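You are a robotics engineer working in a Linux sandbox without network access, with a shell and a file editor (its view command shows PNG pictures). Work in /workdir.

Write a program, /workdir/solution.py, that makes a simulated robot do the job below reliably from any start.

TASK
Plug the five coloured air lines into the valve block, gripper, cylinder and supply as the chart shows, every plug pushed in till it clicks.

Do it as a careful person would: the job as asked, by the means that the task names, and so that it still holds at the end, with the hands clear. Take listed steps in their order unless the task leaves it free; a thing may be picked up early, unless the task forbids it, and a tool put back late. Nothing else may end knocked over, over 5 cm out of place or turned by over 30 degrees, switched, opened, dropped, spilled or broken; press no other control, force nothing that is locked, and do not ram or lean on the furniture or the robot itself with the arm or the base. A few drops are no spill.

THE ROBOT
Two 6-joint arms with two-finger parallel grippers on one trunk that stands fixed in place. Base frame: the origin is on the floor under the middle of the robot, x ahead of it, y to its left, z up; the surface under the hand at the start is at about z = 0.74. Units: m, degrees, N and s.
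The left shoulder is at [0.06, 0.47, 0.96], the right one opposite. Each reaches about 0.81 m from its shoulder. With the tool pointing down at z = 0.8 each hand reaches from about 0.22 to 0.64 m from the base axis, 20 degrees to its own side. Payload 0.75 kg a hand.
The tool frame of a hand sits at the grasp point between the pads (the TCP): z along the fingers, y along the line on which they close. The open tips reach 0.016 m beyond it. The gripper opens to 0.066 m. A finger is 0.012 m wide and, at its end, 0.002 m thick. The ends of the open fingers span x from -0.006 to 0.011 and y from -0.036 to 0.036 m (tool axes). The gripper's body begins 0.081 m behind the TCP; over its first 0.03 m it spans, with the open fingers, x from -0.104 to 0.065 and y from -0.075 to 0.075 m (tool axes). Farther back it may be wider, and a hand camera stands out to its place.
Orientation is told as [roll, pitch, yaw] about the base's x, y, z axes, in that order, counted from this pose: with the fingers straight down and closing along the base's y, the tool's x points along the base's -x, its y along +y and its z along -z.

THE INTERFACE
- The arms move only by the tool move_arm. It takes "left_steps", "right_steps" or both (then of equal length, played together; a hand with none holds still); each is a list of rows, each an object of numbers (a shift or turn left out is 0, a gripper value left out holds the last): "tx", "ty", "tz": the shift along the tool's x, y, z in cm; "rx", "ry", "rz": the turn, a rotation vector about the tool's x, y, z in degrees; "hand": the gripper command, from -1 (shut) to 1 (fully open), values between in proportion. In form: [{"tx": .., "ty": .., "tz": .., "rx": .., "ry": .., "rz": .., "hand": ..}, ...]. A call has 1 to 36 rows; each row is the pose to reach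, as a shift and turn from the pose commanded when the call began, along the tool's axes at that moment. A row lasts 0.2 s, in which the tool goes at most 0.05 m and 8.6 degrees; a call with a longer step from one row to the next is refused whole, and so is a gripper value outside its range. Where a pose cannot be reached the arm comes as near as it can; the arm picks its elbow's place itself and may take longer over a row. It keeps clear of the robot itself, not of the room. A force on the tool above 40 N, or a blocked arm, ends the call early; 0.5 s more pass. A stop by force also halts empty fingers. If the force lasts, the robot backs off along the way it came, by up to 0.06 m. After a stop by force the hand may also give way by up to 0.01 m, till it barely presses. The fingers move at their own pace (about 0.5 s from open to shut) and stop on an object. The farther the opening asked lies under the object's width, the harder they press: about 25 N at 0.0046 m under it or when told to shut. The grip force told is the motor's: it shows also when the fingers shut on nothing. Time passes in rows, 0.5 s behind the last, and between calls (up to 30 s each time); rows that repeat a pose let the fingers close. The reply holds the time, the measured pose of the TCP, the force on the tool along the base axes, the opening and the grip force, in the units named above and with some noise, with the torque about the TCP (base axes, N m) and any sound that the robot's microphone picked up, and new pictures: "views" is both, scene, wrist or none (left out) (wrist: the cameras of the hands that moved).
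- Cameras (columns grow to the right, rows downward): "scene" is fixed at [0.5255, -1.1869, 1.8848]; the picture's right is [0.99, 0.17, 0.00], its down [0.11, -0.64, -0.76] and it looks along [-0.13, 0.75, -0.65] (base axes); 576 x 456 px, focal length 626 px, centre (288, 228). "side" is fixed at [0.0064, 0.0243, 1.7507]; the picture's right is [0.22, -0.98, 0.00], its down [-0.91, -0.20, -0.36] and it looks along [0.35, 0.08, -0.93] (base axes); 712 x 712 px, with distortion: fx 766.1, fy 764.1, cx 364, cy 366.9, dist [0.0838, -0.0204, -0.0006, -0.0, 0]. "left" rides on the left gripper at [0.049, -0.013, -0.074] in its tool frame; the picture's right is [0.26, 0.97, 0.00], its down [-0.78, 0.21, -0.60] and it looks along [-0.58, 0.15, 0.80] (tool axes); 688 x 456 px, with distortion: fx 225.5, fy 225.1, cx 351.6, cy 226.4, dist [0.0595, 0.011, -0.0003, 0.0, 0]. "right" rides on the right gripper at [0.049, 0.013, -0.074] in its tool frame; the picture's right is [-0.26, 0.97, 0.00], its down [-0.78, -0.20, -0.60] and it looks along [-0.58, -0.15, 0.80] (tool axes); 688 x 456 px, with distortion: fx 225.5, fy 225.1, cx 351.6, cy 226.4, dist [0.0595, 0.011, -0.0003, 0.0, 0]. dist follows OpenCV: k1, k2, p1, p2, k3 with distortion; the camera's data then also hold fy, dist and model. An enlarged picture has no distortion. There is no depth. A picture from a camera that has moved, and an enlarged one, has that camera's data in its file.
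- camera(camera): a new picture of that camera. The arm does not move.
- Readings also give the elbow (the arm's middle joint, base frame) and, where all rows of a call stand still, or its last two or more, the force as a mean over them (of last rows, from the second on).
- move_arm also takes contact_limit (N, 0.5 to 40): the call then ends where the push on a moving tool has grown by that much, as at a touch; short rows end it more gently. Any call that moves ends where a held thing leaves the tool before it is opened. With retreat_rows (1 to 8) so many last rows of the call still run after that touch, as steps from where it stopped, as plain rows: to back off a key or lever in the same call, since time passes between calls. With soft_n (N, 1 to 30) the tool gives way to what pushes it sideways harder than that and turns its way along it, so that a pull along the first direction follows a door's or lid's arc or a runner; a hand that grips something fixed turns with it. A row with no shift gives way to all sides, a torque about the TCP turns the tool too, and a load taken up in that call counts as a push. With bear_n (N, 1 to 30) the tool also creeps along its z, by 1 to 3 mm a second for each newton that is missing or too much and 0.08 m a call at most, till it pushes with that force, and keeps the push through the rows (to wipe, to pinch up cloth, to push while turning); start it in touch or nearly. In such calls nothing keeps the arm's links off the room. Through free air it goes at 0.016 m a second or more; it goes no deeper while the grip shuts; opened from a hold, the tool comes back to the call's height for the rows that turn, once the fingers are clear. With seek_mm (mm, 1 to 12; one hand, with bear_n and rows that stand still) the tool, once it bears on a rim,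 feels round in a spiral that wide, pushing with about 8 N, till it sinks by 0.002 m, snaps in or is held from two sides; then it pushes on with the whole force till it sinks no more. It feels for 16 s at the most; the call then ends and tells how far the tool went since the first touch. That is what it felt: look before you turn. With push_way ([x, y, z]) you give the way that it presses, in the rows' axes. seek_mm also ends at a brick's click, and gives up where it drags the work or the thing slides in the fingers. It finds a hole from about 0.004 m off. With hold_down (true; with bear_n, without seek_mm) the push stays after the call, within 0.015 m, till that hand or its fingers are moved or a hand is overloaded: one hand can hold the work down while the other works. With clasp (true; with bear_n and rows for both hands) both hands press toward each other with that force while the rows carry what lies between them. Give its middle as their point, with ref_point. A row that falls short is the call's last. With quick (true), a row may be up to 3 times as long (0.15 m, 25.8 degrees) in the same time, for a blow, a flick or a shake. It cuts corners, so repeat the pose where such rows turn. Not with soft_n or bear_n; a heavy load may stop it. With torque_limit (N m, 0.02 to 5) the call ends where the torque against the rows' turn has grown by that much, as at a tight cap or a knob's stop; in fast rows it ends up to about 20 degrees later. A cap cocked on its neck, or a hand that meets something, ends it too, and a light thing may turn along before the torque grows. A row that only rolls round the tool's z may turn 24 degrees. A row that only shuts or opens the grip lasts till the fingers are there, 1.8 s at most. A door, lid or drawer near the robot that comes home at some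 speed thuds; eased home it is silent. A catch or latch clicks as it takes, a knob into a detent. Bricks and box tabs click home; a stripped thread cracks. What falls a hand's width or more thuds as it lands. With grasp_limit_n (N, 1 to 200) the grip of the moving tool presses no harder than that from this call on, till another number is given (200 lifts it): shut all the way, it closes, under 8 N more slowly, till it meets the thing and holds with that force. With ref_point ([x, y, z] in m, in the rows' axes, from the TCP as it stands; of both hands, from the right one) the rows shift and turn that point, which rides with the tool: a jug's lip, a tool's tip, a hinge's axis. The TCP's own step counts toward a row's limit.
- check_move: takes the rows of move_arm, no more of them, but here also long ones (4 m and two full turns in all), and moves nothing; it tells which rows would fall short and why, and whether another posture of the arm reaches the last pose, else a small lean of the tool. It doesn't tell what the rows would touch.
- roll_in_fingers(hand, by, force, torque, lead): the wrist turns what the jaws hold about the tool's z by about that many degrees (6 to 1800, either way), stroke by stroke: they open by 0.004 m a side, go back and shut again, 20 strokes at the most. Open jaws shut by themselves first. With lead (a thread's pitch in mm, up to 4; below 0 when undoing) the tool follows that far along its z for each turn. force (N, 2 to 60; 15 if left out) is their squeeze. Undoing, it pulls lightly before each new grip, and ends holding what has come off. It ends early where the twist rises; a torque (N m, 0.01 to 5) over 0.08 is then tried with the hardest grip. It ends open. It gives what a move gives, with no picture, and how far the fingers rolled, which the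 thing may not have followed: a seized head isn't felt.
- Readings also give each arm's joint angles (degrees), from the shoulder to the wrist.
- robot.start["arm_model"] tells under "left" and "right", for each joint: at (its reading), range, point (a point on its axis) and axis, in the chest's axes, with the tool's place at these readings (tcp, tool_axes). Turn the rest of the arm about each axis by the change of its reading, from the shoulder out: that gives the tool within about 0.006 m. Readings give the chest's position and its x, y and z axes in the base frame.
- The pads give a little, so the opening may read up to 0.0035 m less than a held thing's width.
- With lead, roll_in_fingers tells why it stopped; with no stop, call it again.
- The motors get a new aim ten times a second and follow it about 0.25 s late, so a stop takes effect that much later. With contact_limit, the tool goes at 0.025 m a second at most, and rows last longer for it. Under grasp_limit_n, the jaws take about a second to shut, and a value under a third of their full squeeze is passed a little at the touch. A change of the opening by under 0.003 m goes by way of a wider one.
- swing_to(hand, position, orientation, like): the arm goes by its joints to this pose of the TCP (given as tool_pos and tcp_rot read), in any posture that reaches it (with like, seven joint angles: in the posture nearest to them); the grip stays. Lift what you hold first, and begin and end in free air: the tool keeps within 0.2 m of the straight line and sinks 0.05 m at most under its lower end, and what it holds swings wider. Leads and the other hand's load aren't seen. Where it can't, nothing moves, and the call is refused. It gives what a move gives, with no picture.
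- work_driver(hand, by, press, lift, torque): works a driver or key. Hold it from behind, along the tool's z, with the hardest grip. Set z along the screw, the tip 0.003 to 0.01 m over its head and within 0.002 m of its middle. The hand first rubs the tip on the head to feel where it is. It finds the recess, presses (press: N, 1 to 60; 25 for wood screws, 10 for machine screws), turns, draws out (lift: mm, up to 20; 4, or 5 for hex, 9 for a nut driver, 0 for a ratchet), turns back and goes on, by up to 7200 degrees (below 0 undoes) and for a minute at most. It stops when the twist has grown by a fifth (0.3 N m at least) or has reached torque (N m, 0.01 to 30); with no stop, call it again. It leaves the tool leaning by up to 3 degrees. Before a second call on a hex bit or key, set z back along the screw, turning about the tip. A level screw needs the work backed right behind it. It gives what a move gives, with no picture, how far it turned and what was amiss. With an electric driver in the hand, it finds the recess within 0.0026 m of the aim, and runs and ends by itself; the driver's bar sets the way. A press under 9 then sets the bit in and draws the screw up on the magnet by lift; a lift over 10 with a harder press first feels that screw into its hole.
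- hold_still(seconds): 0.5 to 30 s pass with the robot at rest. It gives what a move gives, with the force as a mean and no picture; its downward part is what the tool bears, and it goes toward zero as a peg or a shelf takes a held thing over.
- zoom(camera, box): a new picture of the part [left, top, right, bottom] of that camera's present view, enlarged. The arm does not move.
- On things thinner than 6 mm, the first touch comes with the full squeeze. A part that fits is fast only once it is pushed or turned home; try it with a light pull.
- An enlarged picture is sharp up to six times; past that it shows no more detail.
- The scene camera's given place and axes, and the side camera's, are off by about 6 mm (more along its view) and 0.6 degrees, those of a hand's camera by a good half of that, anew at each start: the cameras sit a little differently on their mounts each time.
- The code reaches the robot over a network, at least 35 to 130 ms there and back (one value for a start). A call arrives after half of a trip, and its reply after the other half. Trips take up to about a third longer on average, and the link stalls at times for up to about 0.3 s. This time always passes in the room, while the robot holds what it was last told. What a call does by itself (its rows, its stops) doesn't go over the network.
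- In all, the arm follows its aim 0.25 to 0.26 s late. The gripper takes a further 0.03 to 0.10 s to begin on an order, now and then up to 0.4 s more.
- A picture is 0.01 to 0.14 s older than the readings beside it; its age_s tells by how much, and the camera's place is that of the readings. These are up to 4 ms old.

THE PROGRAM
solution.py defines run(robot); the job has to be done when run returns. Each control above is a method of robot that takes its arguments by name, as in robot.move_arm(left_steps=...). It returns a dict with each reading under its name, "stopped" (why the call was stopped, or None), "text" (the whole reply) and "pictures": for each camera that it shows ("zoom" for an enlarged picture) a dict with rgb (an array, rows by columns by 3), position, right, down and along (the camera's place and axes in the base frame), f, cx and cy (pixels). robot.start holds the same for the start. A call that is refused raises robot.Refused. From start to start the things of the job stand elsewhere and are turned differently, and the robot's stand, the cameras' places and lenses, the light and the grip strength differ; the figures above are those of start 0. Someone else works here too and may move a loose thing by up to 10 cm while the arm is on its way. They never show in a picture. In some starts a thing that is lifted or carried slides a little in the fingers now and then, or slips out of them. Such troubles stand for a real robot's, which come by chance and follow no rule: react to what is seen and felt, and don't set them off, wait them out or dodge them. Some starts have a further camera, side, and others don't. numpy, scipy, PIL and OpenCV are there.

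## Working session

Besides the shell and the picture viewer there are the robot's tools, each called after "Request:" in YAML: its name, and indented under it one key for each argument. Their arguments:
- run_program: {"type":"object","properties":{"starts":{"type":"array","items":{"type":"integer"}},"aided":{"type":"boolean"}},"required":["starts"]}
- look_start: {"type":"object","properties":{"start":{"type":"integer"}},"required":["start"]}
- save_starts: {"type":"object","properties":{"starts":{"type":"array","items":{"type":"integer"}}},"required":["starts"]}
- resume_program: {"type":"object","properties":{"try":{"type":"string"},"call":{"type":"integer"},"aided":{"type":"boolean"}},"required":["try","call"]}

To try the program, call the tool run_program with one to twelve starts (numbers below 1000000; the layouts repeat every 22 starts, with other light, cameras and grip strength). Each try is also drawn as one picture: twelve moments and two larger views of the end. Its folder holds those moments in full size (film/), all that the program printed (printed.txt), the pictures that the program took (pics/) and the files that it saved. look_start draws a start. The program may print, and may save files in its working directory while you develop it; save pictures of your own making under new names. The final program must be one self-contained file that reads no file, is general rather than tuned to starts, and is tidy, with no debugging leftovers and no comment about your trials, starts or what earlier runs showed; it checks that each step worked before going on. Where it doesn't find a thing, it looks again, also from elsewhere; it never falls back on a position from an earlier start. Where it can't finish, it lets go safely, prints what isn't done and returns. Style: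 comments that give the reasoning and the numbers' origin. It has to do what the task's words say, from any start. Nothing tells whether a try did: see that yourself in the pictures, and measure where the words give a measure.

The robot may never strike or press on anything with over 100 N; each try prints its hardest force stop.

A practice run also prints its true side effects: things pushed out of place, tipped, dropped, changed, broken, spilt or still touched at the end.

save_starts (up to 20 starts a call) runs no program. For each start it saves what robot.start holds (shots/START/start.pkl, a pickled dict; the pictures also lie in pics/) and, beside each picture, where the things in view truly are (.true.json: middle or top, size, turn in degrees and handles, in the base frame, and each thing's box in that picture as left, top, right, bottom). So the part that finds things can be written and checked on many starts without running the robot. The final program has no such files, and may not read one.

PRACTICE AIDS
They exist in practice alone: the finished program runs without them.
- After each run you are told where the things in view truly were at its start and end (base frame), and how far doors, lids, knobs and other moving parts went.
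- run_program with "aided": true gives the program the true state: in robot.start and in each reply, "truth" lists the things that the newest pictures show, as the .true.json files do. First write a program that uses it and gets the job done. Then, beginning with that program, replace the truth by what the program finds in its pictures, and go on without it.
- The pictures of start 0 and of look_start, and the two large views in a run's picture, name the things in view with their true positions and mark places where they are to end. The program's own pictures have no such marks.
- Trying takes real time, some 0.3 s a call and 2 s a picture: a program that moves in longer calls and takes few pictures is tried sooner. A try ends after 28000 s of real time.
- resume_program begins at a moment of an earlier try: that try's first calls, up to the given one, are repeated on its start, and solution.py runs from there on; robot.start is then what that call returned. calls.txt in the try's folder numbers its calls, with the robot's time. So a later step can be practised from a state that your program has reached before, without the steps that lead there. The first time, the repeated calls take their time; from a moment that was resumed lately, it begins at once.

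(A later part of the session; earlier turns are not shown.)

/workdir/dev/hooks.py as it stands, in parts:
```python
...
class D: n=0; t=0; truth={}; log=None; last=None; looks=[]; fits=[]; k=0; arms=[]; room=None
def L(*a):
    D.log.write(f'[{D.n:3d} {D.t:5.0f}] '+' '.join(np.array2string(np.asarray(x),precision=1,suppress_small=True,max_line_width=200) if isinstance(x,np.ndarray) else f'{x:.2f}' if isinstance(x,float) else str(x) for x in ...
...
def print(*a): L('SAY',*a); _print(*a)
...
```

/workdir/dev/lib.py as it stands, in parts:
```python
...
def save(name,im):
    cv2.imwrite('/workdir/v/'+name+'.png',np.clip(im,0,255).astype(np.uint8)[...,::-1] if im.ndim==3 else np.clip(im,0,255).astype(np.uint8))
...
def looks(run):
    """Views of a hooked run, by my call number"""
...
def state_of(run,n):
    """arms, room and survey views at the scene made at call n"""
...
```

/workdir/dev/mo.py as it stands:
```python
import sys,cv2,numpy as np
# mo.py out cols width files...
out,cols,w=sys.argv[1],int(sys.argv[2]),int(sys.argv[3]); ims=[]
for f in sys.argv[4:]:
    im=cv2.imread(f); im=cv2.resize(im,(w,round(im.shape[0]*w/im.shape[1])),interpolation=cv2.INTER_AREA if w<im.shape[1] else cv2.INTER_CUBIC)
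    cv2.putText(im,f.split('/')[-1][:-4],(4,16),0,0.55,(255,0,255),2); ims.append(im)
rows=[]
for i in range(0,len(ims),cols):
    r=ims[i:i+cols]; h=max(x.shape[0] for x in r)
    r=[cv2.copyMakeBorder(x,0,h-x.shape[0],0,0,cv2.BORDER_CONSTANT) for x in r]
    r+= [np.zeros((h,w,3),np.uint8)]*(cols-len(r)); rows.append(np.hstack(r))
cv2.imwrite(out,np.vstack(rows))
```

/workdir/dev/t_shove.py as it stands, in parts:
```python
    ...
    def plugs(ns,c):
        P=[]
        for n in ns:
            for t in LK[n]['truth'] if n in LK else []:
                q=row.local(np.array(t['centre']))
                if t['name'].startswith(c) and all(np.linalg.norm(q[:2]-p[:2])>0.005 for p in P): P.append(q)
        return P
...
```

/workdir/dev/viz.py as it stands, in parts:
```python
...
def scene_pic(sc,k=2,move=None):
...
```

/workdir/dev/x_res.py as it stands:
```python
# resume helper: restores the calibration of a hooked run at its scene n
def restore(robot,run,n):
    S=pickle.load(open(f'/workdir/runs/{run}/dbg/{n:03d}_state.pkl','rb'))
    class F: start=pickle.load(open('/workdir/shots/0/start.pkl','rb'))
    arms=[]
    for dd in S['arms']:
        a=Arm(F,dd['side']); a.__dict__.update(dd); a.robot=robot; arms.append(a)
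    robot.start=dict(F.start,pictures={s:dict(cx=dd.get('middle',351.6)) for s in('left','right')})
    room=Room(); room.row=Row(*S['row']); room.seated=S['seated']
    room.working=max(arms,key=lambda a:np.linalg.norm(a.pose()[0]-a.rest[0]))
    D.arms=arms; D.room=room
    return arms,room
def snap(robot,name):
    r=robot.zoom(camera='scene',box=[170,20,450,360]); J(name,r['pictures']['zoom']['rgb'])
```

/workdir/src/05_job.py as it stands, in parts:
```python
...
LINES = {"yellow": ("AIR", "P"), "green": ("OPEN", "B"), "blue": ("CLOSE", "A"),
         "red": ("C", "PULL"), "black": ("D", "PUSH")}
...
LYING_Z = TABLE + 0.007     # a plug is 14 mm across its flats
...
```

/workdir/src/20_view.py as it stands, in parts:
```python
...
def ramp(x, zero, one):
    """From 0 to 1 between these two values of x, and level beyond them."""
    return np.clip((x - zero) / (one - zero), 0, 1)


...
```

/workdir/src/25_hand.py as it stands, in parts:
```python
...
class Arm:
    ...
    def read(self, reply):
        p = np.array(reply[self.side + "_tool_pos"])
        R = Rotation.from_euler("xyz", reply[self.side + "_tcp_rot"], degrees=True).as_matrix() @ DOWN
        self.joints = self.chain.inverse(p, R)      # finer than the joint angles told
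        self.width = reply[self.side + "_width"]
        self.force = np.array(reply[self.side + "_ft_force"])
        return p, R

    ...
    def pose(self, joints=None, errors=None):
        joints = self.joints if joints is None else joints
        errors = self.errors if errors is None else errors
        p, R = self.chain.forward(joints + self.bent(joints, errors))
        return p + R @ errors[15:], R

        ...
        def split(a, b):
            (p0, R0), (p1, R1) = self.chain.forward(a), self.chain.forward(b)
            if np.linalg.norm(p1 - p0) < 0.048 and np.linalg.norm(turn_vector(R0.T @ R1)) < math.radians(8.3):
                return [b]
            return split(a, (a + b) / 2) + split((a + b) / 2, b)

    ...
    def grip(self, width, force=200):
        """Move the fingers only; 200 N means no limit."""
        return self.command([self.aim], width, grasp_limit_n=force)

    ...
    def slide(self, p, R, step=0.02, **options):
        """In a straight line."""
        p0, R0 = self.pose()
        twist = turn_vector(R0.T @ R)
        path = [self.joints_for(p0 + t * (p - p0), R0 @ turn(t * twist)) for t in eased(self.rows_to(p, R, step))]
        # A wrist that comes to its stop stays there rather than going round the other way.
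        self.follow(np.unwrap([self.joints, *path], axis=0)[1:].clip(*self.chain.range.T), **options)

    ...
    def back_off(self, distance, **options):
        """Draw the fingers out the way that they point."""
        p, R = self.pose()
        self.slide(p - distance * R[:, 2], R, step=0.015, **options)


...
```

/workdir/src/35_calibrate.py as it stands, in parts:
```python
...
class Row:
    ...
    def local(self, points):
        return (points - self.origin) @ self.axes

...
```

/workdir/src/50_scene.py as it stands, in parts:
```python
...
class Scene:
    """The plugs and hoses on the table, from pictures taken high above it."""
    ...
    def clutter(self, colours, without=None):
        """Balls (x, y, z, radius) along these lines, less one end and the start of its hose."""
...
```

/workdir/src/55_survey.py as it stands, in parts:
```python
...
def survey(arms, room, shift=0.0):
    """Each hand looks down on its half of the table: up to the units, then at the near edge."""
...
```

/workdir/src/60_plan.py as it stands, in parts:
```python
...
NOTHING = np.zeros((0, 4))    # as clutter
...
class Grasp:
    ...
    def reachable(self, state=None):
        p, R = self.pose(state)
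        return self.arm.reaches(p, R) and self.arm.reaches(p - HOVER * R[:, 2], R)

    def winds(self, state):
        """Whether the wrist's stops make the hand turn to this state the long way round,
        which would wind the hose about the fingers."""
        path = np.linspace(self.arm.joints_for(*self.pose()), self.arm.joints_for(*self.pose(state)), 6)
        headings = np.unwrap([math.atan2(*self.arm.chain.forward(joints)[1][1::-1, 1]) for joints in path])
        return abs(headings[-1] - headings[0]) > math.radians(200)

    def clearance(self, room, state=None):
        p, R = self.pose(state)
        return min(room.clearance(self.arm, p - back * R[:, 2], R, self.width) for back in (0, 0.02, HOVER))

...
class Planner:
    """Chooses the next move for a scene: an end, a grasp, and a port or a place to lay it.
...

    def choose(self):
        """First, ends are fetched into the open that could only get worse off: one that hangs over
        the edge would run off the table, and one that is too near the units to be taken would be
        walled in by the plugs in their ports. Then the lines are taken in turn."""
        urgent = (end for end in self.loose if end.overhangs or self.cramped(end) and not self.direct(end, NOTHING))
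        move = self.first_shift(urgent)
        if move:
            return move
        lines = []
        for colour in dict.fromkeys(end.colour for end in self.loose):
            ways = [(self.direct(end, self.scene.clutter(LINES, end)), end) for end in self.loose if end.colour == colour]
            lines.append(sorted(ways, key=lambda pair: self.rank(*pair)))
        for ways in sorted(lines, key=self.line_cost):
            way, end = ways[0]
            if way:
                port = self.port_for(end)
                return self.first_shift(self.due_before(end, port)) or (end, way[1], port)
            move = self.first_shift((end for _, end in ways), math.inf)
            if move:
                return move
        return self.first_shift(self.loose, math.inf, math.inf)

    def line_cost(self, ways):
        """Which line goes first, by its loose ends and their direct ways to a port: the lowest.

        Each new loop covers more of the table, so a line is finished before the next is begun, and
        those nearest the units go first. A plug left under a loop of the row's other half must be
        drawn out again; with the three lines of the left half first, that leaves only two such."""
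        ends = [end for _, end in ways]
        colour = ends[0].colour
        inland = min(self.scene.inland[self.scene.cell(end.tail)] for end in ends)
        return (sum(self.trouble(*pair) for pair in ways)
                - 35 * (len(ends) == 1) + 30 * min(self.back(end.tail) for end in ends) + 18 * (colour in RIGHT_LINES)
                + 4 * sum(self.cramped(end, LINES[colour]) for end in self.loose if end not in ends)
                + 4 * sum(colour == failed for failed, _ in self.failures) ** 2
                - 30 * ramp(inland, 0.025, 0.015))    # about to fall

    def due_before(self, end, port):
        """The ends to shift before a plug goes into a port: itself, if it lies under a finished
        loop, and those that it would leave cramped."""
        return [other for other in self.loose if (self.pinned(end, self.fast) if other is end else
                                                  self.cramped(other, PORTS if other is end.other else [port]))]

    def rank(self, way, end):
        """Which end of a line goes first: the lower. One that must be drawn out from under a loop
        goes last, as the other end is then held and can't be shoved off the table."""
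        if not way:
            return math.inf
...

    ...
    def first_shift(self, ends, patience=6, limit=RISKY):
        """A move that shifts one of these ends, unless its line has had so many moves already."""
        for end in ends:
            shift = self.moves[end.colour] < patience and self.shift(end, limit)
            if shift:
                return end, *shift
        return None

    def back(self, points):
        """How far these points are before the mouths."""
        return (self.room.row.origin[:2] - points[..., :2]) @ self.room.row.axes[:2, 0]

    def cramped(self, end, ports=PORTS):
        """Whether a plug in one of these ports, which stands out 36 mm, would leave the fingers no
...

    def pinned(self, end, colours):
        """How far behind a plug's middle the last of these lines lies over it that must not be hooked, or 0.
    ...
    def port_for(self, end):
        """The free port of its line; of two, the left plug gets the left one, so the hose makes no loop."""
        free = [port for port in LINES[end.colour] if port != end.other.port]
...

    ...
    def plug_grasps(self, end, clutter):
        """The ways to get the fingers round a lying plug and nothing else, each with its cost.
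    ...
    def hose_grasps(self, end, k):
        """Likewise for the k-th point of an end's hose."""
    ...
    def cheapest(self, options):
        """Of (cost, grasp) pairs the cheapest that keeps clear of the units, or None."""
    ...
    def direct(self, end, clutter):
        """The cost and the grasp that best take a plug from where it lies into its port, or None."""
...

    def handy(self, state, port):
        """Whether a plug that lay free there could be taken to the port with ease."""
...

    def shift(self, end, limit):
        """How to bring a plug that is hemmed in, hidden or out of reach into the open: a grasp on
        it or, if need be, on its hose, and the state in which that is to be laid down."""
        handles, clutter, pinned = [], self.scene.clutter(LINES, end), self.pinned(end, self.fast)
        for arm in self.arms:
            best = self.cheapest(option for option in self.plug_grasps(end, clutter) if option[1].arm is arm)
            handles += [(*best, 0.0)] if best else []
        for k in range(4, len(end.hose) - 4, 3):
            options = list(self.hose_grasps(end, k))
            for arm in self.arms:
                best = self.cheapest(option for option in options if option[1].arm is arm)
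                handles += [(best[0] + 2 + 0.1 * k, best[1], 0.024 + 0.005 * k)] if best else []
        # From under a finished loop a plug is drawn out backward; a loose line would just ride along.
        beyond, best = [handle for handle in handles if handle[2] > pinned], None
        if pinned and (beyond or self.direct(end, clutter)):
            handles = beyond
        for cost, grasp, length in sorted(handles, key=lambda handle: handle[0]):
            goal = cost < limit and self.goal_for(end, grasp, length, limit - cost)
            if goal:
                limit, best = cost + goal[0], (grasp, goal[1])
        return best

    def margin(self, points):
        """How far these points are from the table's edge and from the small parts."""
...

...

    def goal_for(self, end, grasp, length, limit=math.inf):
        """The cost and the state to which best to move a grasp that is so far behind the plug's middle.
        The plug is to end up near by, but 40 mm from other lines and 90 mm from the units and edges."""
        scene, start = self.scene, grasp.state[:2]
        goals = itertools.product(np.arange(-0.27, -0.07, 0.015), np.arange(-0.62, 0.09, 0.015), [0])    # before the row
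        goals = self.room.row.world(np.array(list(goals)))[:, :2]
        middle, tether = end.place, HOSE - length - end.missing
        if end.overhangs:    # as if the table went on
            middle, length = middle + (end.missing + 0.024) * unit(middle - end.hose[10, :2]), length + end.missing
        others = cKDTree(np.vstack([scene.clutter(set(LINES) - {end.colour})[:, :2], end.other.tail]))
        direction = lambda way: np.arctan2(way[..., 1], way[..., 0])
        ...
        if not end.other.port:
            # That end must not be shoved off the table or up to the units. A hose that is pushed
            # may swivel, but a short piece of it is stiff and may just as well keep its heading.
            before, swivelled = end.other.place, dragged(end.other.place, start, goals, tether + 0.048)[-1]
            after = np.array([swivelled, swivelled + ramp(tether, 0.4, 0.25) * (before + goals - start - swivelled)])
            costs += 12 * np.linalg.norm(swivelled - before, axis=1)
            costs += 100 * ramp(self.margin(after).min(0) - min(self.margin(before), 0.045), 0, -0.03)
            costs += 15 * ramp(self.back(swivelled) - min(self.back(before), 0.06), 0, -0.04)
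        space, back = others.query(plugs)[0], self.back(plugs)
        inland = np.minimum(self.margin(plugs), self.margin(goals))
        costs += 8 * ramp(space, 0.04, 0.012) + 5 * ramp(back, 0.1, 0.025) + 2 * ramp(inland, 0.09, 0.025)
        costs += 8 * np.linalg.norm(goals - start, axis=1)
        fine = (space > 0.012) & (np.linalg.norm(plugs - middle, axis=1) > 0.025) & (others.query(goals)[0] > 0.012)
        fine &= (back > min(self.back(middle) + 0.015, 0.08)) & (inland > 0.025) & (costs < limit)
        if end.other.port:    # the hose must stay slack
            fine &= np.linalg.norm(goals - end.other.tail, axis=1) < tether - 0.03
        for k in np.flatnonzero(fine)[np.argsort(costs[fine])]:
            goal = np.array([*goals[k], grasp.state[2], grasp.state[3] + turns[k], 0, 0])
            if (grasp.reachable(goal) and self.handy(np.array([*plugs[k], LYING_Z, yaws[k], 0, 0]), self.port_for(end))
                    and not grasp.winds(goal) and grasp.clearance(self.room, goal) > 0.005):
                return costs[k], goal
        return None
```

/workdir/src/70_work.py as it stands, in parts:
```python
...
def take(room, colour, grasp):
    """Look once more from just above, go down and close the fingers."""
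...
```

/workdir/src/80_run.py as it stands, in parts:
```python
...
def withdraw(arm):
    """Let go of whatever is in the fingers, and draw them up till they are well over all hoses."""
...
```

```bash
cd /workdir && mkdir -p bak/014 && cp -r src bak/014/ && cd dev && for a in "035_start238 82 green" "035_start238 111 green" "035_start238 241 green" "035_start238 404 green" "035_start233 246 black" "035_start233 278 black" "035_start233 367 black" "035_start233 430 black"; do echo "== $a"; python3 t_why.py $a 0.05 | sed 's/np.float64//; s/array//'; done
```

```text
== 035_start238 82 green
END [-11. -67.] state True missing 0.0 cramped True pinned 0 0.0 direct0 False direct False n 83
== 035_start238 111 green
END [-11. -63.] state True missing 0.0 cramped True pinned 0 0.059000000000000004 direct0 False direct False n 86
   right 269 [ -54. -308.] 10.0 None
   right 284 [ -69. -312.] 10.3 None
   left 314 [ -98. -307.] 10.7 None
   right 314 [ -98. -307.] 10.3 None
== 035_start238 241 green
END [-11. -62.] state True missing 0.0 cramped True pinned 0.0 0.059000000000000004 direct0 False direct False n 85
   right 269 [ -50. -307.] 10.1 None
   right 284 [ -65. -311.] 9.1 None
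   right 299 [ -80. -311.] 8.6 None
   left 314 [ -94. -308.] 11.3 None
   right 314 [ -94. -308.] 11.6 None
== 035_start238 404 green
END [ -6. -87.] state True missing 0.0 cramped False pinned 0.037000000000000005 0.037000000000000005 direct0 False direct False n 86
   left 284 [-100. -326.] 11.8 None
   left 299 [-115. -324.] 10.1 None
   right 299 [-115. -324.] 11.3 None
   left 314 [-125. -314.] 8.5 None
   right 314 [-125. -314.] 8.3 None
== 035_start233 246 black
END [  -4. -322.] state True missing 0.0 cramped True pinned 0.0 0.0 direct0 False direct False n 70
   left 344 [-179. -156.] 12.8 None
END [-152. -112.] state True missing 0.0 cramped False pinned 0.249 0.249 direct0 True direct True n 70
== 035_start233 278 black
END [-150.  -92.] state True missing 0.0 cramped False pinned 0.269 0.269 direct0 True direct True n 75
END [ -14. -326.] state True missing 0.0 cramped True pinned 0.0 0.0 direct0 False direct False n 75
   left 359 [-179. -144.] 13.3 None
   left 374 [-172. -131.] 11.6 None
== 035_start233 367 black
END [  -4. -326.] state True missing 0.0 cramped True pinned 0.0 0.0 direct0 False direct False n 84
   right 164 [ -49. -309.] 8.6 ((4.2), ([-225., -455.]))
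   right 179 [ -48. -324.] 6.5 ((4.2), ([-210., -515.]))
   right 194 [ -48. -339.] 6.6 ((6.1), ([-225., -380.]))
   right 254 [ -65. -395.] 9.7 None
   right 269 [ -74. -407.] 7.6 None
   right 284 [ -84. -418.] 7.4 None
   right 299 [ -98. -425.] 7.7 None
   right 314 [-112. -424.] 8.0 None
== 035_start233 430 black
END [ -33. -279.] state False missing 0.125 cramped True pinned 0 0 direct0 False direct False n 62
   right 149 [ -63. -397.] 7.4 ((10.0), ([-135., -440.]))
   right 164 [ -73. -408.] 5.5 None
   right 179 [ -84. -418.] 5.3 None
   right 194 [ -97. -426.] 5.6 None
```

```bash
cd /workdir && cat src/25_hand.py | sed -n 95,251p; cat dev/build.py; sed -n 395,408p runs/035_start238/calls.txt | cut -c1-120
```

```text
    def pose(self, joints=None, errors=None):
        joints = self.joints if joints is None else joints
        errors = self.errors if errors is None else errors
        p, R = self.chain.forward(joints + self.bent(joints, errors))
        return p + R @ errors[15:], R

    def joints_for(self, p, R):
        joints = self.chain.inverse(p - R @ self.errors[15:], R)
        return joints - self.bent(joints, self.errors)

    def reaches(self, p, R):
        """With a margin to the joints' ends, and to a straight arm or wrist, where they race.
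        The robot also keeps the hand, as it reads it, 20 mm from its platform."""
        joints, margin = self.joints_for(p, R), math.radians(5)
        if p[0] < 0.33 and p[2] < 0.88:
            read, axes = self.chain.forward(joints)
            points = np.vstack(hand_points(0.026, self.own)) @ axes.T + read
            if np.linalg.norm(np.maximum(points[:, ::2] - PLATFORM, 0), axis=1).min() < 0.02:
                return False
        return (self.chain.stretch(p, R) < 0.985 and joints[4] > 2 * margin
                and (joints > self.chain.range[:, 0] + margin).all() and (joints < self.chain.range[:, 1] - margin).all())

    def camera(self, joints=None, errors=None):
        errors = self.errors if errors is None else errors
        p, R = self.pose(joints, errors)
        twist = R @ turn(errors[12:15])    # about the fingertips, which stay where they were seen
        return p + R @ TIP + twist @ (self.true_mount[0] - TIP), twist @ self.true_mount[1]

    def look(self, box):
        """An enlarged picture; box is as for the left hand's camera, and mirrored for the right."""
        if self.own < 0:
            middle = self.robot.start["pictures"][self.side]["cx"]
            box = [2 * middle - box[2], box[1], 2 * middle - box[0], box[3]]
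        picture = self.robot.zoom(camera=self.side, box=[int(b) for b in box])["pictures"]["zoom"]
        place, axes = camera_pose(picture)
        R = axes @ self.mount[1].T
        self.joints = self.chain.inverse(place - R @ self.mount[0], R)    # the arm creeps a little after a move
        view = View(picture, *self.camera())
        view.joints, view.tool = self.joints, self.pose()
        p, R = view.tool
        view.seen = uncovered(view, [finger(self.width, side) @ R.T + p for side in (1, -1)])
        return view

    def lag(self, joints):
        """How far the command leads each joint when that turns down and when it turns up.

        Friction holds a joint till its command is this far ahead (degrees, from the readings);
        the shoulder also hangs under its command, the more the farther it reaches."""
        p, R = self.chain.forward(joints)
        reach = np.linalg.norm((p - self.chain.hand * R[:, 2] - self.chain.shoulder)[:2])
        return np.radians([-0.15, -2.4 * reach, -0.5, -0.22, -0.3, -0.17]), np.radians([0.15, 0.45, 0.5, 0.22, 0.3, 0.17])

    def follow(self, path, width=None, may_stop=False):
        """Run through these joint readings, a row each, leading every joint by its friction."""
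        path = np.array(path)
        travel = np.abs(np.diff(np.vstack([self.joints, path]), axis=0)).sum(0)
        far = travel > math.radians(1.5)
        lead, last, aims = self.aim - self.joints, self.joints, []
        for joints in path:
            down, up = self.lag(joints)
            way = np.where(np.abs(joints - last) > math.radians(0.08), np.sign(joints - last), 0)
            # On a short way a joint that has needed more lead than that keeps it.
            lead = np.where(way > 0, np.where(far, up, np.maximum(lead, up)),
                            np.where(way < 0, np.where(far, down, np.minimum(lead, down)), lead))
            last = np.where(way != 0, joints, last)
            aims.append(joints + lead)
        stopped = self.command(aims, width)
        if not stopped:
            # The commanded pose is never told, so long moves pull its estimate toward the known lag.
            self.aim += 0.4 * far * (self.joints + lead - self.aim)
        elif not may_stop:
            raise Failed("the plug slipped out" if "left the tool" in stopped else "the arm was stopped")

    def command(self, aims, width=None, **options):
        """Send the commanded joints as rows, split where a row would be over 50 mm or 8.6 degrees.
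        Gives why the arm was stopped, or None."""
        def split(a, b):
            (p0, R0), (p1, R1) = self.chain.forward(a), self.chain.forward(b)
            if np.linalg.norm(p1 - p0) < 0.048 and np.linalg.norm(turn_vector(R0.T @ R1)) < math.radians(8.3):
                return [b]
            return split(a, (a + b) / 2) + split((a + b) / 2, b)

        poses = [pose for a, b in zip([self.aim, *aims], aims) for pose in split(a, b)]
        for first in range(0, len(poses), 36):
            p0, R0 = self.chain.forward(self.aim)
            batch, rows = poses[first:first + 36], []
            for joints in batch:
                p, R = self.chain.forward(joints)
                step = [*(100 * (p - p0) @ R0), *np.degrees(turn_vector(R0.T @ R))]
                rows.append(dict(zip(("tx", "ty", "tz", "rx", "ry", "rz"), map(float, step))))
                if width is not None:
                    rows[-1]["hand"] = float(np.clip(2 * width / OPEN - 1, -1, 1))
            reply = self.robot.move_arm(**{self.side + "_steps": rows}, **options)
            self.read(reply)
            self.aim = batch[-1].copy()
            self.heard += reply.get("heard", "")
            if "now the measured one" in reply["text"]:    # a stop resets the command
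                self.aim = self.joints.copy()
            elif "out of reach" in reply["text"] and np.abs(self.aim - self.joints).max() > math.radians(1.5):
                self.aim = self.joints + np.mean(self.lag(self.joints), 0)
            if reply["stopped"]:
                return reply["stopped"]
        return None

    def grip(self, width, force=200):
        """Move the fingers only; 200 N means no limit."""
        return self.command([self.aim], width, grasp_limit_n=force)

    def relax(self):
        """Stay here, and press on nothing."""
        self.command([self.joints + np.mean(self.lag(self.joints), 0)])

    def give(self, joints, force):
        """How far the joints yield when the fingertips push with this force."""
        tip = lambda joints: (lambda p, R: p + R @ TIP)(*self.chain.forward(joints))
        levers = np.array([tip(joints + step) - tip(joints) for step in 1e-4 * np.eye(6)]) / 1e-4
        return levers @ force / STIFFNESS

    def swing(self, p, R, **options):
        """By the joints, which keeps within reach all the way; both ends must be high and clear."""
        goal = self.joints_for(p, R)
        self.follow(self.joints + eased(self.rows_to(p, R, 0.04))[:, None] * (goal - self.joints), **options)

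    def rows_to(self, p, R, step):
        """How many rows of at most this length, and 7 degrees, it takes to a pose."""
        p0, R0 = self.pose()
        return int(max(np.linalg.norm(p - p0) / step, np.linalg.norm(turn_vector(R0.T @ R)) / math.radians(7))) + 1

    def slide(self, p, R, step=0.02, **options):
        """In a straight line."""
        p0, R0 = self.pose()
        twist = turn_vector(R0.T @ R)
        path = [self.joints_for(p0 + t * (p - p0), R0 @ turn(t * twist)) for t in eased(self.rows_to(p, R, step))]
        # A wrist that comes to its stop stays there rather than going round the other way.
        self.follow(np.unwrap([self.joints, *path], axis=0)[1:].clip(*self.chain.range.T), **options)

    def settle(self, p, R, within, **options):
        """Slide to a pose till the arm is within (x, y, z) of it, as each move scatters by 1 mm,
        or till the table bears the fingers: friction alone reads under 8 N upward."""
        for _ in range(4):
            self.slide(p, R, **options)
            if self.force[2] > 9:
                self.relax()
                break
            if (np.abs(self.pose()[0] - p) < within).all():
                break

    def back_off(self, distance, **options):
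        """Draw the fingers out the way that they point."""
        p, R = self.pose()
        self.slide(p - distance * R[:, 2], R, step=0.015, **options)


def eased(count):
    """Shares of the way for so many rows, the last split in two so that the arm arrives gently."""
    return np.append(np.arange(1, count), [count - 0.3, count]) / count
"""build.py [dev [extra.py]] : src/*.py -> solution.py; with dev the hooks are appended"""
import glob,sys,re
s=''.join(open(f).read().rstrip('\n')+'\n\n\n' for f in sorted(glob.glob('/workdir/src/*.py')))
s=re.sub(r'\n{4,}','\n\n\n',s).rstrip('\n')+'\n'
if len(sys.argv)>1:
    s+='\n\n'+open('/workdir/dev/hooks.py').read()
    for f in sys.argv[2:]: s+='\n\n'+open(f).read()
compile(s,'solution.py','exec'); open('/workdir/solution.py','w').write(s); print(len(s.splitlines()),'lines')
395 552.8 s move_arm
396 555.2 s move_arm
397 555.3 s zoom
398 557.0 s move_arm
399 557.1 s zoom
400 559.5 s move_arm
401 561.7 s move_arm
402 561.8 s zoom
403 563.5 s move_arm
404 563.5 s zoom
405 567.1 s move_arm
406 567.3 s zoom
407 569.0 s move_arm
408 569.1 s zoom
```

```bash
cd /workdir && cat > dev/x_tug.py <<'E'
exec(open('/workdir/dev/x_res.py').read())
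def _run(robot):
    arms,room=restore(robot,'035_start238',404)
    for rep in range(2):
        sc=Scene(survey(arms,room),room); pl=Planner(sc,arms,[],collections.Counter(),0)
        end=pl.loose[0]; best=None
        for k in range(4,len(end.hose)-4):
            b=pl.cheapest(pl.hose_grasps(end,k))
            if b:
                c=b[0]-60*pl.back(b[1].state)
                L('k',k,c,room.row.local(b[1].state[:3])*1e3)
                if not best or c<best[0]: best=c,b[1]
        if rep or not best: break
        g=best[1]; arm=g.arm; take(room,'green',g); snap(robot,'a')
        arm.back_off(0.008)
        p,R=arm.pose()
        for d in (0.03,0.06,0.09,0.12):
            arm.slide(p+[-d,0,0],R,step=0.01,may_stop=True); L('at',d,'w',arm.width*1e3,'F',arm.force,[np.round(t['centre'],3).tolist() for t in D.truth if 'green hose plug'==t['name']]); snap(robot,'a')
        arm.grip(0.014); withdraw(arm)
E
python3 dev/build.py dev dev/x_tug.py
```

```text
1978 lines
```

Request:
resume_program:
  try: "035_start238"
  call: 404
  aided: true

```text
start 238: the program ran to its end; ended at 615 s after 43 calls; force stops 0; side effects: none; picture: runs/036_start238/film.png
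truly, at the start (base frame, m): red air line middle [0.321, -0.05, 0.743]; red hose plug middle [0.285, 0.185, 0.747], turned 3.0 degrees; red hose plug middle [0.359, -0.284, 0.747], turned 5.0 degrees; blue air line middle [0.33, 0.039, 0.744]; blue hose plug middle [0.353, 0.275, 0.747], turned -6.0 degrees; blue hose plug middle [0.289, -0.194, 0.747], turned -6.0 degrees; yellow air line middle [0.521, 0.118, 0.744]; yellow hose plug middle [0.559, 0.352, 0.747], turned -14.0 degrees; yellow hose plug middle [0.495, -0.118, 0.752], turned -178.0 degrees; black air line middle [0.462, 0.05, 0.744]; black hose plug middle [0.417, 0.283, 0.747], turned 2.0 degrees; black hose plug middle [0.512, -0.182, 0.747], turned 96.0 degrees; green air line middle [0.498, -0.036, 0.743]; green hose plug middle [0.544, 0.195, 0.747], turned -15.0 degrees; green hose plug middle [0.449, -0.268, 0.747], turned -16.0 degrees; finger tip middle [0.387, 0.515, 0.749], turned -100.0 degrees
truly, at the end (base frame, m): red air line middle [0.424, -0.146, 0.759]; red hose plug middle [0.539, -0.042, 0.78], turned 77.0 degrees; red hose plug middle [0.539, -0.255, 0.78], turned 164.0 degrees; blue air line middle [0.418, 0.13, 0.76]; blue hose plug middle [0.539, 0.168, 0.78], turned -36.0 degrees; blue hose plug middle [0.539, 0.084, 0.781], turned 83.0 degrees; yellow air line middle [0.44, 0.148, 0.755]; yellow hose plug middle [0.539, 0.29, 0.779], turned -84.0 degrees; yellow hose plug middle [0.538, 0.0, 0.781], turned -85.0 degrees; black air line middle [0.422, -0.151, 0.755]; black hose plug middle [0.539, -0.084, 0.779], turned 86.0 degrees; black hose plug middle [0.539, -0.195, 0.78], turned 99.0 degrees; green air line middle [0.472, 0.023, 0.755]; green hose plug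 middle [0.549, 0.138, 0.747], turned -175.0 degrees; green hose plug middle [0.537, 0.041, 0.779], turned -89.0 degrees; model forearm middle [0.491, -0.594, 0.922], turned to 120.0 degrees (shut 0.0, open 120.0)
truly, parts that move: model forearm turns from 0 (shut) to 120 (open) degrees: 120 at the start, 120 to 120 on the way, 120 at the end
```

```bash
cd /workdir && cp bak/013/solution.py solution.py; cut -c1-170 runs/036_start238/log.txt | head -60; ls runs/036_start238/dbg; cd dev; python3 mo.py ../v/a.png 3 640 ../runs/036_start238/dbg/*_a.jpg ../runs/036_start238/dbg/*_scene.jpg
```

```text
[  9   574] scene [2, 4, 7, 9] yel:SS425 gre:SL430 blu:SS440 red:SS435 bla:SS430
[  9   574] k 52 -1.42 [ -98.7 -325.9    2.5]
[  9   574] k 53 -2.56 [-103.7 -325.8    2.5]
[  9   574] k 54 -2.95 [-108.6 -325.4    2.5]
[  9   574] k 55 -4.05 [-113.5 -324.     2.5]
[  9   574] k 56 -5.45 [-118.  -322.2    2.5]
[  9   574] k 57 -6.61 [-121.8 -318.9    2.5]
[  9   574] k 58 -6.98 [-125.2 -315.3    2.6]
[  9   574] k 59 -7.10 [-127.2 -310.8    2.9]
[  9   574] k 60 -7.19 [-128.7 -306.1    3.3]
[ 10   578]   grip 24.00 -> 24.10 tip z 337.16 F [1.  1.7 2.1]
[ 12   581]  hose moved [2.5 0.5 0. ] -6.00
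[ 14   583]   settle [ 0.5  0.8 -2.2] F [11.1 16.7 -5.8]
[ 17   586]   settle [-0.6  0.3  2.8] F [-0.7  1.2  1.8]
[ 19   588]   grip 0.00 -> 2.10 tip z 3.06 F [ 0.8  4.  11.4]
[ 20   590]   grip 0.00 -> 3.20 tip z 3.36 F [-4.2 -5.6  9.6]
[ 23   592] at 0.03 w 3.60 F [18.4 17.9 -4.1] [[0.548, 0.205, 0.747], [0.539, 0.039, 0.779]]
[ 25   594] at 0.06 w 6.50 F [16.4 15.1 -3.7] [[0.539, 0.136, 0.747], [0.538, 0.039, 0.779]]
[ 27   596] STOP stopped in row 5 (right hand): the held thing left the tool; the commanded pose is now the measured one
[ 27   596] at 0.09 w 0.10 F [ -6.4 -10.    1.6] [[0.549, 0.138, 0.747], [0.537, 0.041, 0.779]]
[ 29   598] at 0.12 w 0.10 F [ 6.3 14.3 -7.6] [[0.549, 0.138, 0.747], [0.537, 0.041, 0.779]]
[ 31   599]   grip 14.00 -> 13.80 tip z 4.50 F [ 6.4 13.7 -6.8]
[ 33   600]   grip 20.00 -> 19.80 tip z 5.25 F [ 0.2  1.7 -0.8]
[ 43   614] scene [36, 38, 41, 43] yel:SS430 gre:SL420 blu:SS440 red:SS435 bla:SS435
[ 43   614] k 34 -0.93 [ -80.7 -315.9    2.5]
[ 43   614] k 35 -2.13 [ -85.7 -316.7    2.5]
[ 43   614] k 36 -3.20 [ -90.6 -317.3    2.5]
[ 43   614] k 37 -4.15 [ -95.6 -317.5    2.5]
[ 43   614] k 38 -4.65 [-100.6 -317.5    2.5]
[ 43   614] k 39 -5.28 [-105.6 -317.1    2.5]
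[ 43   614] k 40 -5.58 [-110.6 -316.5    2.5]
[ 43   614] k 41 -5.87 [-115.5 -315.5    2.5]
[ 43   614] k 42 -6.52 [-120.3 -314.4    2.5]
[ 43   614] k 43 -6.87 [-125.2 -313.4    2.5]
[ 43   614] k 44 -7.22 [-130.1 -312.2    2.5]
[ 43   614] k 45 -7.56 [-134.8 -310.6    2.5]
[ 43   614] k 46 -7.85 [-139.5 -309.     2.5]
[ 43   614] k 47 -8.15 [-144.3 -307.3    2.5]
[ 43   614] k 48 -8.43 [-148.9 -305.4    2.5]
[ 43   614] k 49 -8.78 [-153.  -302.6    2.5]
[ 43   614] k 50 -9.18 [-157.1 -299.7    2.5]
[ 43   614] k 51 -9.48 [-160.8 -296.5    2.5]
[ 43   614] k 52 -9.68 [-164.2 -292.9    2.5]
[ 43   614] k 53 -9.80 [-166.2 -288.3    2.5]
[ 43   614] k 54 -9.88 [-167.5 -283.7    2.5]
[ 43   614] k 55 -9.81 [-166.4 -278.8    2.5]
[ 43   614] k 56 -9.70 [-164.6 -274.3    2.6]
[ 43   614] k 57 -9.47 [-160.8 -271.1    2.9]
[ 43   614] k 58 -9.23 [-156.8 -268.3    3.3]
[ 43   614] end; real 70.99 cpu 6.38 MB 333 began 10:42
009_scene.jpg
009_state.pkl
012_hose.jpg
021_a.jpg
024_a.jpg
026_a.jpg
028_a.jpg
030_a.jpg
043_scene.jpg
043_state.pkl
```

View /workdir/v/a.png

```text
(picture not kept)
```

```bash
cd /workdir && python3 - <<'E'
import sys
sys.path.insert(0,'/workdir/dev'); from ed import sub
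s=open('src/60_plan.py').read()
a=s.index("    def choose(self):"); b=s.index("    def line_cost(")
s=s[:a]+'''    def choose(self):
        """First, ends are fetched into the open that could only get worse off: one that hangs over
        the edge would run off the table, and one that is too near the units to be taken would be
        walled in by the plugs in their ports. Then the lines are taken in turn; a plug that would
        wall in another is put off for as long as anything else can be done."""
        urgent = [end for end in self.loose if end.overhangs or self.cramped(end) and not self.direct(end, NOTHING)]
        move = self.first_shift(urgent)
        if move:
            return move
        lines, put_off = [], None
        for colour in dict.fromkeys(end.colour for end in self.loose):
            ways = [(self.direct(end, self.scene.clutter(LINES, end)), end) for end in self.loose if end.colour == colour]
            lines.append(sorted(ways, key=lambda pair: self.rank(*pair)))
        for ways in sorted(lines, key=self.line_cost):
            way, end = ways[0]
            if way:
                plugging = end, way[1], self.port_for(end)
                due = self.due_before(end, plugging[2])
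                move = self.first_shift(due) or (plugging if due in ([], [end]) else None)
                put_off = put_off or plugging
            else:
                move = self.first_shift([end for _, end in ways], math.inf)
            if move:
                return move
        if put_off:
            return self.first_shift(filter(self.cramped, self.loose), limit=math.inf) or put_off
        return self.first_shift(self.loose, math.inf, math.inf)

'''+s[b:]
open('src/60_plan.py','w').write(s)
sub('60_plan','''        """A move that shifts one of these ends, unless its line has had so many moves already."""
        for end in ends:
            shift = self.moves[end.colour] < patience and self.shift(end, limit)
            if shift:
                return end, *shift
        return None
''','''        """A move that shifts one of these ends, unless its line has had so many moves already.
        If none comes into the open at one go, one that can't be taken where it is may come partly."""
        ends = [end for end in ends if self.moves[end.colour] < patience]
        for partly, end in itertools.product((False, True), ends):
            shift = not (partly and limit < math.inf and self.direct(end, NOTHING)) and self.shift(end, limit, partly)
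            if shift:
                return end, *shift
        return None
''')
sub('60_plan',"    def shift(self, end, limit):","    def shift(self, end, limit, partly):")
sub('60_plan','''        for arm in self.arms:
            best = self.cheapest(option for option in self.plug_grasps(end, clutter) if option[1].arm is arm)''','''        for arm in [] if partly else self.arms:
            best = self.cheapest(option for option in self.plug_grasps(end, clutter) if option[1].arm is arm)''')
sub('60_plan',"handles += [(best[0] + 2 + 0.1 * k, best[1], 0.024 + 0.005 * k)] if best else []","handles += [(best[0] + (2 + 0.1 * k) * (not partly), best[1], 0.024 + 0.005 * k)] if best else []")
sub('60_plan',"self.goal_for(end, grasp, length, limit - cost)","self.goal_for(end, grasp, length, limit - cost, partly)")
sub('60_plan','''    def goal_for(self, end, grasp, length, limit=math.inf):
        """The cost and the state to which best to move a grasp that is so far behind the plug's middle.
        The plug is to end up near by, but 40 mm from other lines and 90 mm from the units and edges."""''','''    def goal_for(self, end, grasp, length, limit=math.inf, partly=False):
        """The cost and the state to which best to move a grasp that is so far behind the plug's middle.
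        The plug is to end up near by, but 40 mm from other lines and 90 mm from the units and edges.
        Partly, its hose is only drawn away from it, so that the next grasp can be nearer."""''')
s=open('src/60_plan.py').read()
a=s.index("        space, back = others.query(plugs)[0], self.back(plugs)")
s=s[:a]+'''        space, back = others.query(plugs)[0], self.back(plugs)
        inland = np.minimum(self.margin(goals), math.inf if partly else self.margin(plugs))
        costs += 5 * ramp(back, 0.1, 0.025) + 2 * ramp(inland, 0.09, 0.025) + 8 * np.linalg.norm(goals - start, axis=1)
        if partly:
            drawn = np.linalg.norm(goals - middle, axis=1)
            costs += 60 * np.maximum(length + 0.06 - drawn, 0)
            fine = drawn > np.linalg.norm(start - middle) + 0.025
        else:
            costs += 8 * ramp(space, 0.04, 0.012)
            fine = (space > 0.012) & (np.linalg.norm(plugs - middle, axis=1) > 0.025)
            fine &= back > min(self.back(middle) + 0.015, 0.08)
        fine &= (others.query(goals)[0] > 0.012) & (inland > 0.025) & (costs < limit)
        if end.other.port:    # the hose must stay slack, or else run through the fingers, which it does for some 30 mm
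            fine &= np.linalg.norm(goals - end.other.tail, axis=1) < tether + (0.05 if partly else -0.03)
        for k in np.flatnonzero(fine)[np.argsort(costs[fine])]:
            goal = np.array([*goals[k], grasp.state[2], grasp.state[3] + turns[k], 0, 0])
            lying = np.array([*plugs[k], LYING_Z, yaws[k], 0, 0])
            if (grasp.reachable(goal) and (partly or self.handy(lying, self.port_for(end)))
                    and not grasp.winds(goal) and grasp.clearance(self.room, goal) > 0.005):
                return costs[k], goal
        return None
'''
open('src/60_plan.py','w').write(s)
E
cd dev; cat > t_cmp.py <<'E'
"""t_cmp.py old_plan.py glob.. : where the planner's choice differs from an older one's (same Scene)"""
from lib import *
import multiprocessing,time
cv2.setNumThreads(1)
OLD=dict(globals()); exec(open(sys.argv[1]).read(),OLD)
def show(pl,m):
    if not m: return 'NO MOVE'
    e,g,goal=m; row=pl.room.row; loc=lambda p:np.round(row.local(np.array([*p[:2],0]))[:2]*1e3).astype(int)
    return f"{e.colour[:3]}{loc(e.place)} {'hose'+str(loc(g.state)) if g.hose else 'plug'} {g.arm.side[0]} -> {goal if isinstance(goal,str) else loc(goal)}"
def one(d):
    run=os.path.basename(d); out=[]
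    for n in [int(l[1:].split()[0]) for l in open(d+'/log.txt') if ' scene [' in l]:
        arms,room,views=state_of(run,n); sc=Scene(views,room); room.seated={e.port for E in sc.ends.values() for e in E if e.port}
        if len(room.seated)==10: continue
        t=time.process_time(); pl=Planner(sc,arms,[],collections.Counter(),0); m=pl.choose(); t=time.process_time()-t
        po=OLD['Planner'](sc,arms,[],collections.Counter(),0); mo=po.choose()
        tag=f'{run[:3]}_{run[9:]}:{n}'
        if show(pl,m)!=show(po,mo): print('DIFF',tag,show(po,mo),' => ',show(pl,m),f'{t:.0f}s',flush=True); save(f's{run[9:]}_{n}',scene_pic(sc,2,m))
        if m and isinstance(m[2],str):
            r={c[:3]:round(1e3*pl.pinned(m[0],[c])) for c in LINES if pl.pinned(m[0],[c])}
            if r: print('RIDE',tag,show(pl,m),r,[c[:3] for c in pl.fast],flush=True)
if __name__=='__main__':
    ds=sorted(d for g in sys.argv[2:] for d in glob.glob('/workdir/runs/'+g) if os.path.exists(d+'/looks.pkl'))
    with multiprocessing.Pool(2) as P: P.map(one,ds,1)
    print('done')
E
export OMP_NUM_THREADS=1 OPENBLAS_NUM_THREADS=1; timeout 570 python3 t_cmp.py ../bak/013/src/60_plan.py '035_*' > /tmp/cmp.txt 2>&1; sort /tmp/cmp.txt
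```

```text
                              ~~~~^^^^^^^^^^^^^
    OLD=dict(globals()); exec(open(sys.argv[1]).read(),OLD)
  File "/workdir/dev/t_cmp.py", line 5, in <module>
FileNotFoundError: [Errno 2] No such file or directory: '../bak/013/src/60_plan.py'
Traceback (most recent call last):
```

```bash
cd /workdir/dev; ls ../bak/013 ../bak/014 | tr '\n' ' '; export OMP_NUM_THREADS=1 OPENBLAS_NUM_THREADS=1; timeout 570 python3 t_cmp.py ../bak/014/src/60_plan.py '035_*' > /tmp/cmp.txt 2>&1; sort /tmp/cmp.txt
```

```text
../bak/013: 00_head.py 05_job.py 10_arm.py 20_view.py 25_hand.py 30_ports.py 35_calibrate.py 40_plugs.py 45_room.py 50_scene.py 55_survey.py 60_plan.py 70_work.py 80_run.py solution.py  ../bak/014: src DIFF 035_233:246 yel[-132 -551] plug r -> P  =>  red[-260 -594] plug r -> PULL 1s
DIFF 035_233:306 bla[-158  -74] plug l -> D  =>  red[-260 -594] plug r -> PULL 1s
DIFF 035_233:331 bla[-162  -50] plug l -> D  =>  red[-260 -594] plug r -> PULL 1s
DIFF 035_233:453 NO MOVE  =>  bla[ -37 -258] hose[ -78 -415] r -> [-135 -500] 0s
DIFF 035_238:111 yel[  9 100] plug l -> AIR  =>  gre[-11 -63] hose[ -98 -307] r -> [-120 -395] 1s
DIFF 035_238:144 blu[-202  -18] plug l -> CLOSE  =>  gre[ -9 -64] hose[ -98 -304] r -> [-120 -395] 1s
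DIFF 035_238:174 blu[-265 -482] plug l -> A  =>  gre[ -9 -64] hose[-103 -302] r -> [-120 -395] 1s
DIFF 035_238:212 bla[ -41 -473] plug r -> PUSH  =>  gre[ -9 -64] hose[-100 -302] r -> [-120 -395] 1s
DIFF 035_238:241 bla[-124  -73] hose[-108 -322] r -> [-150 -575]  =>  gre[-11 -62] hose[ -80 -311] r -> [ -75 -410] 1s
DIFF 035_238:404 NO MOVE  =>  gre[ -6 -87] hose[-100 -326] l -> [-195 -350] 1s
DIFF 035_238:422 NO MOVE  =>  gre[ -5 -85] hose[-127 -317] r -> [-180 -335] 1s
DIFF 035_238:431 NO MOVE  =>  gre[-11 -89] hose[ -99 -326] l -> [-195 -350] 1s
DIFF 035_238:44 gre[-103 -559] plug r -> B  =>  yel[ 6 60] hose[-13 -27] l -> [-195   40] 3s
RIDE 035_233:213 gre[-189 -482] plug r -> B {'bla': 13} ['blu']
RIDE 035_277:236 yel[ -85 -538] plug r -> P {'bla': 43} ['gre', 'blu']
done
```

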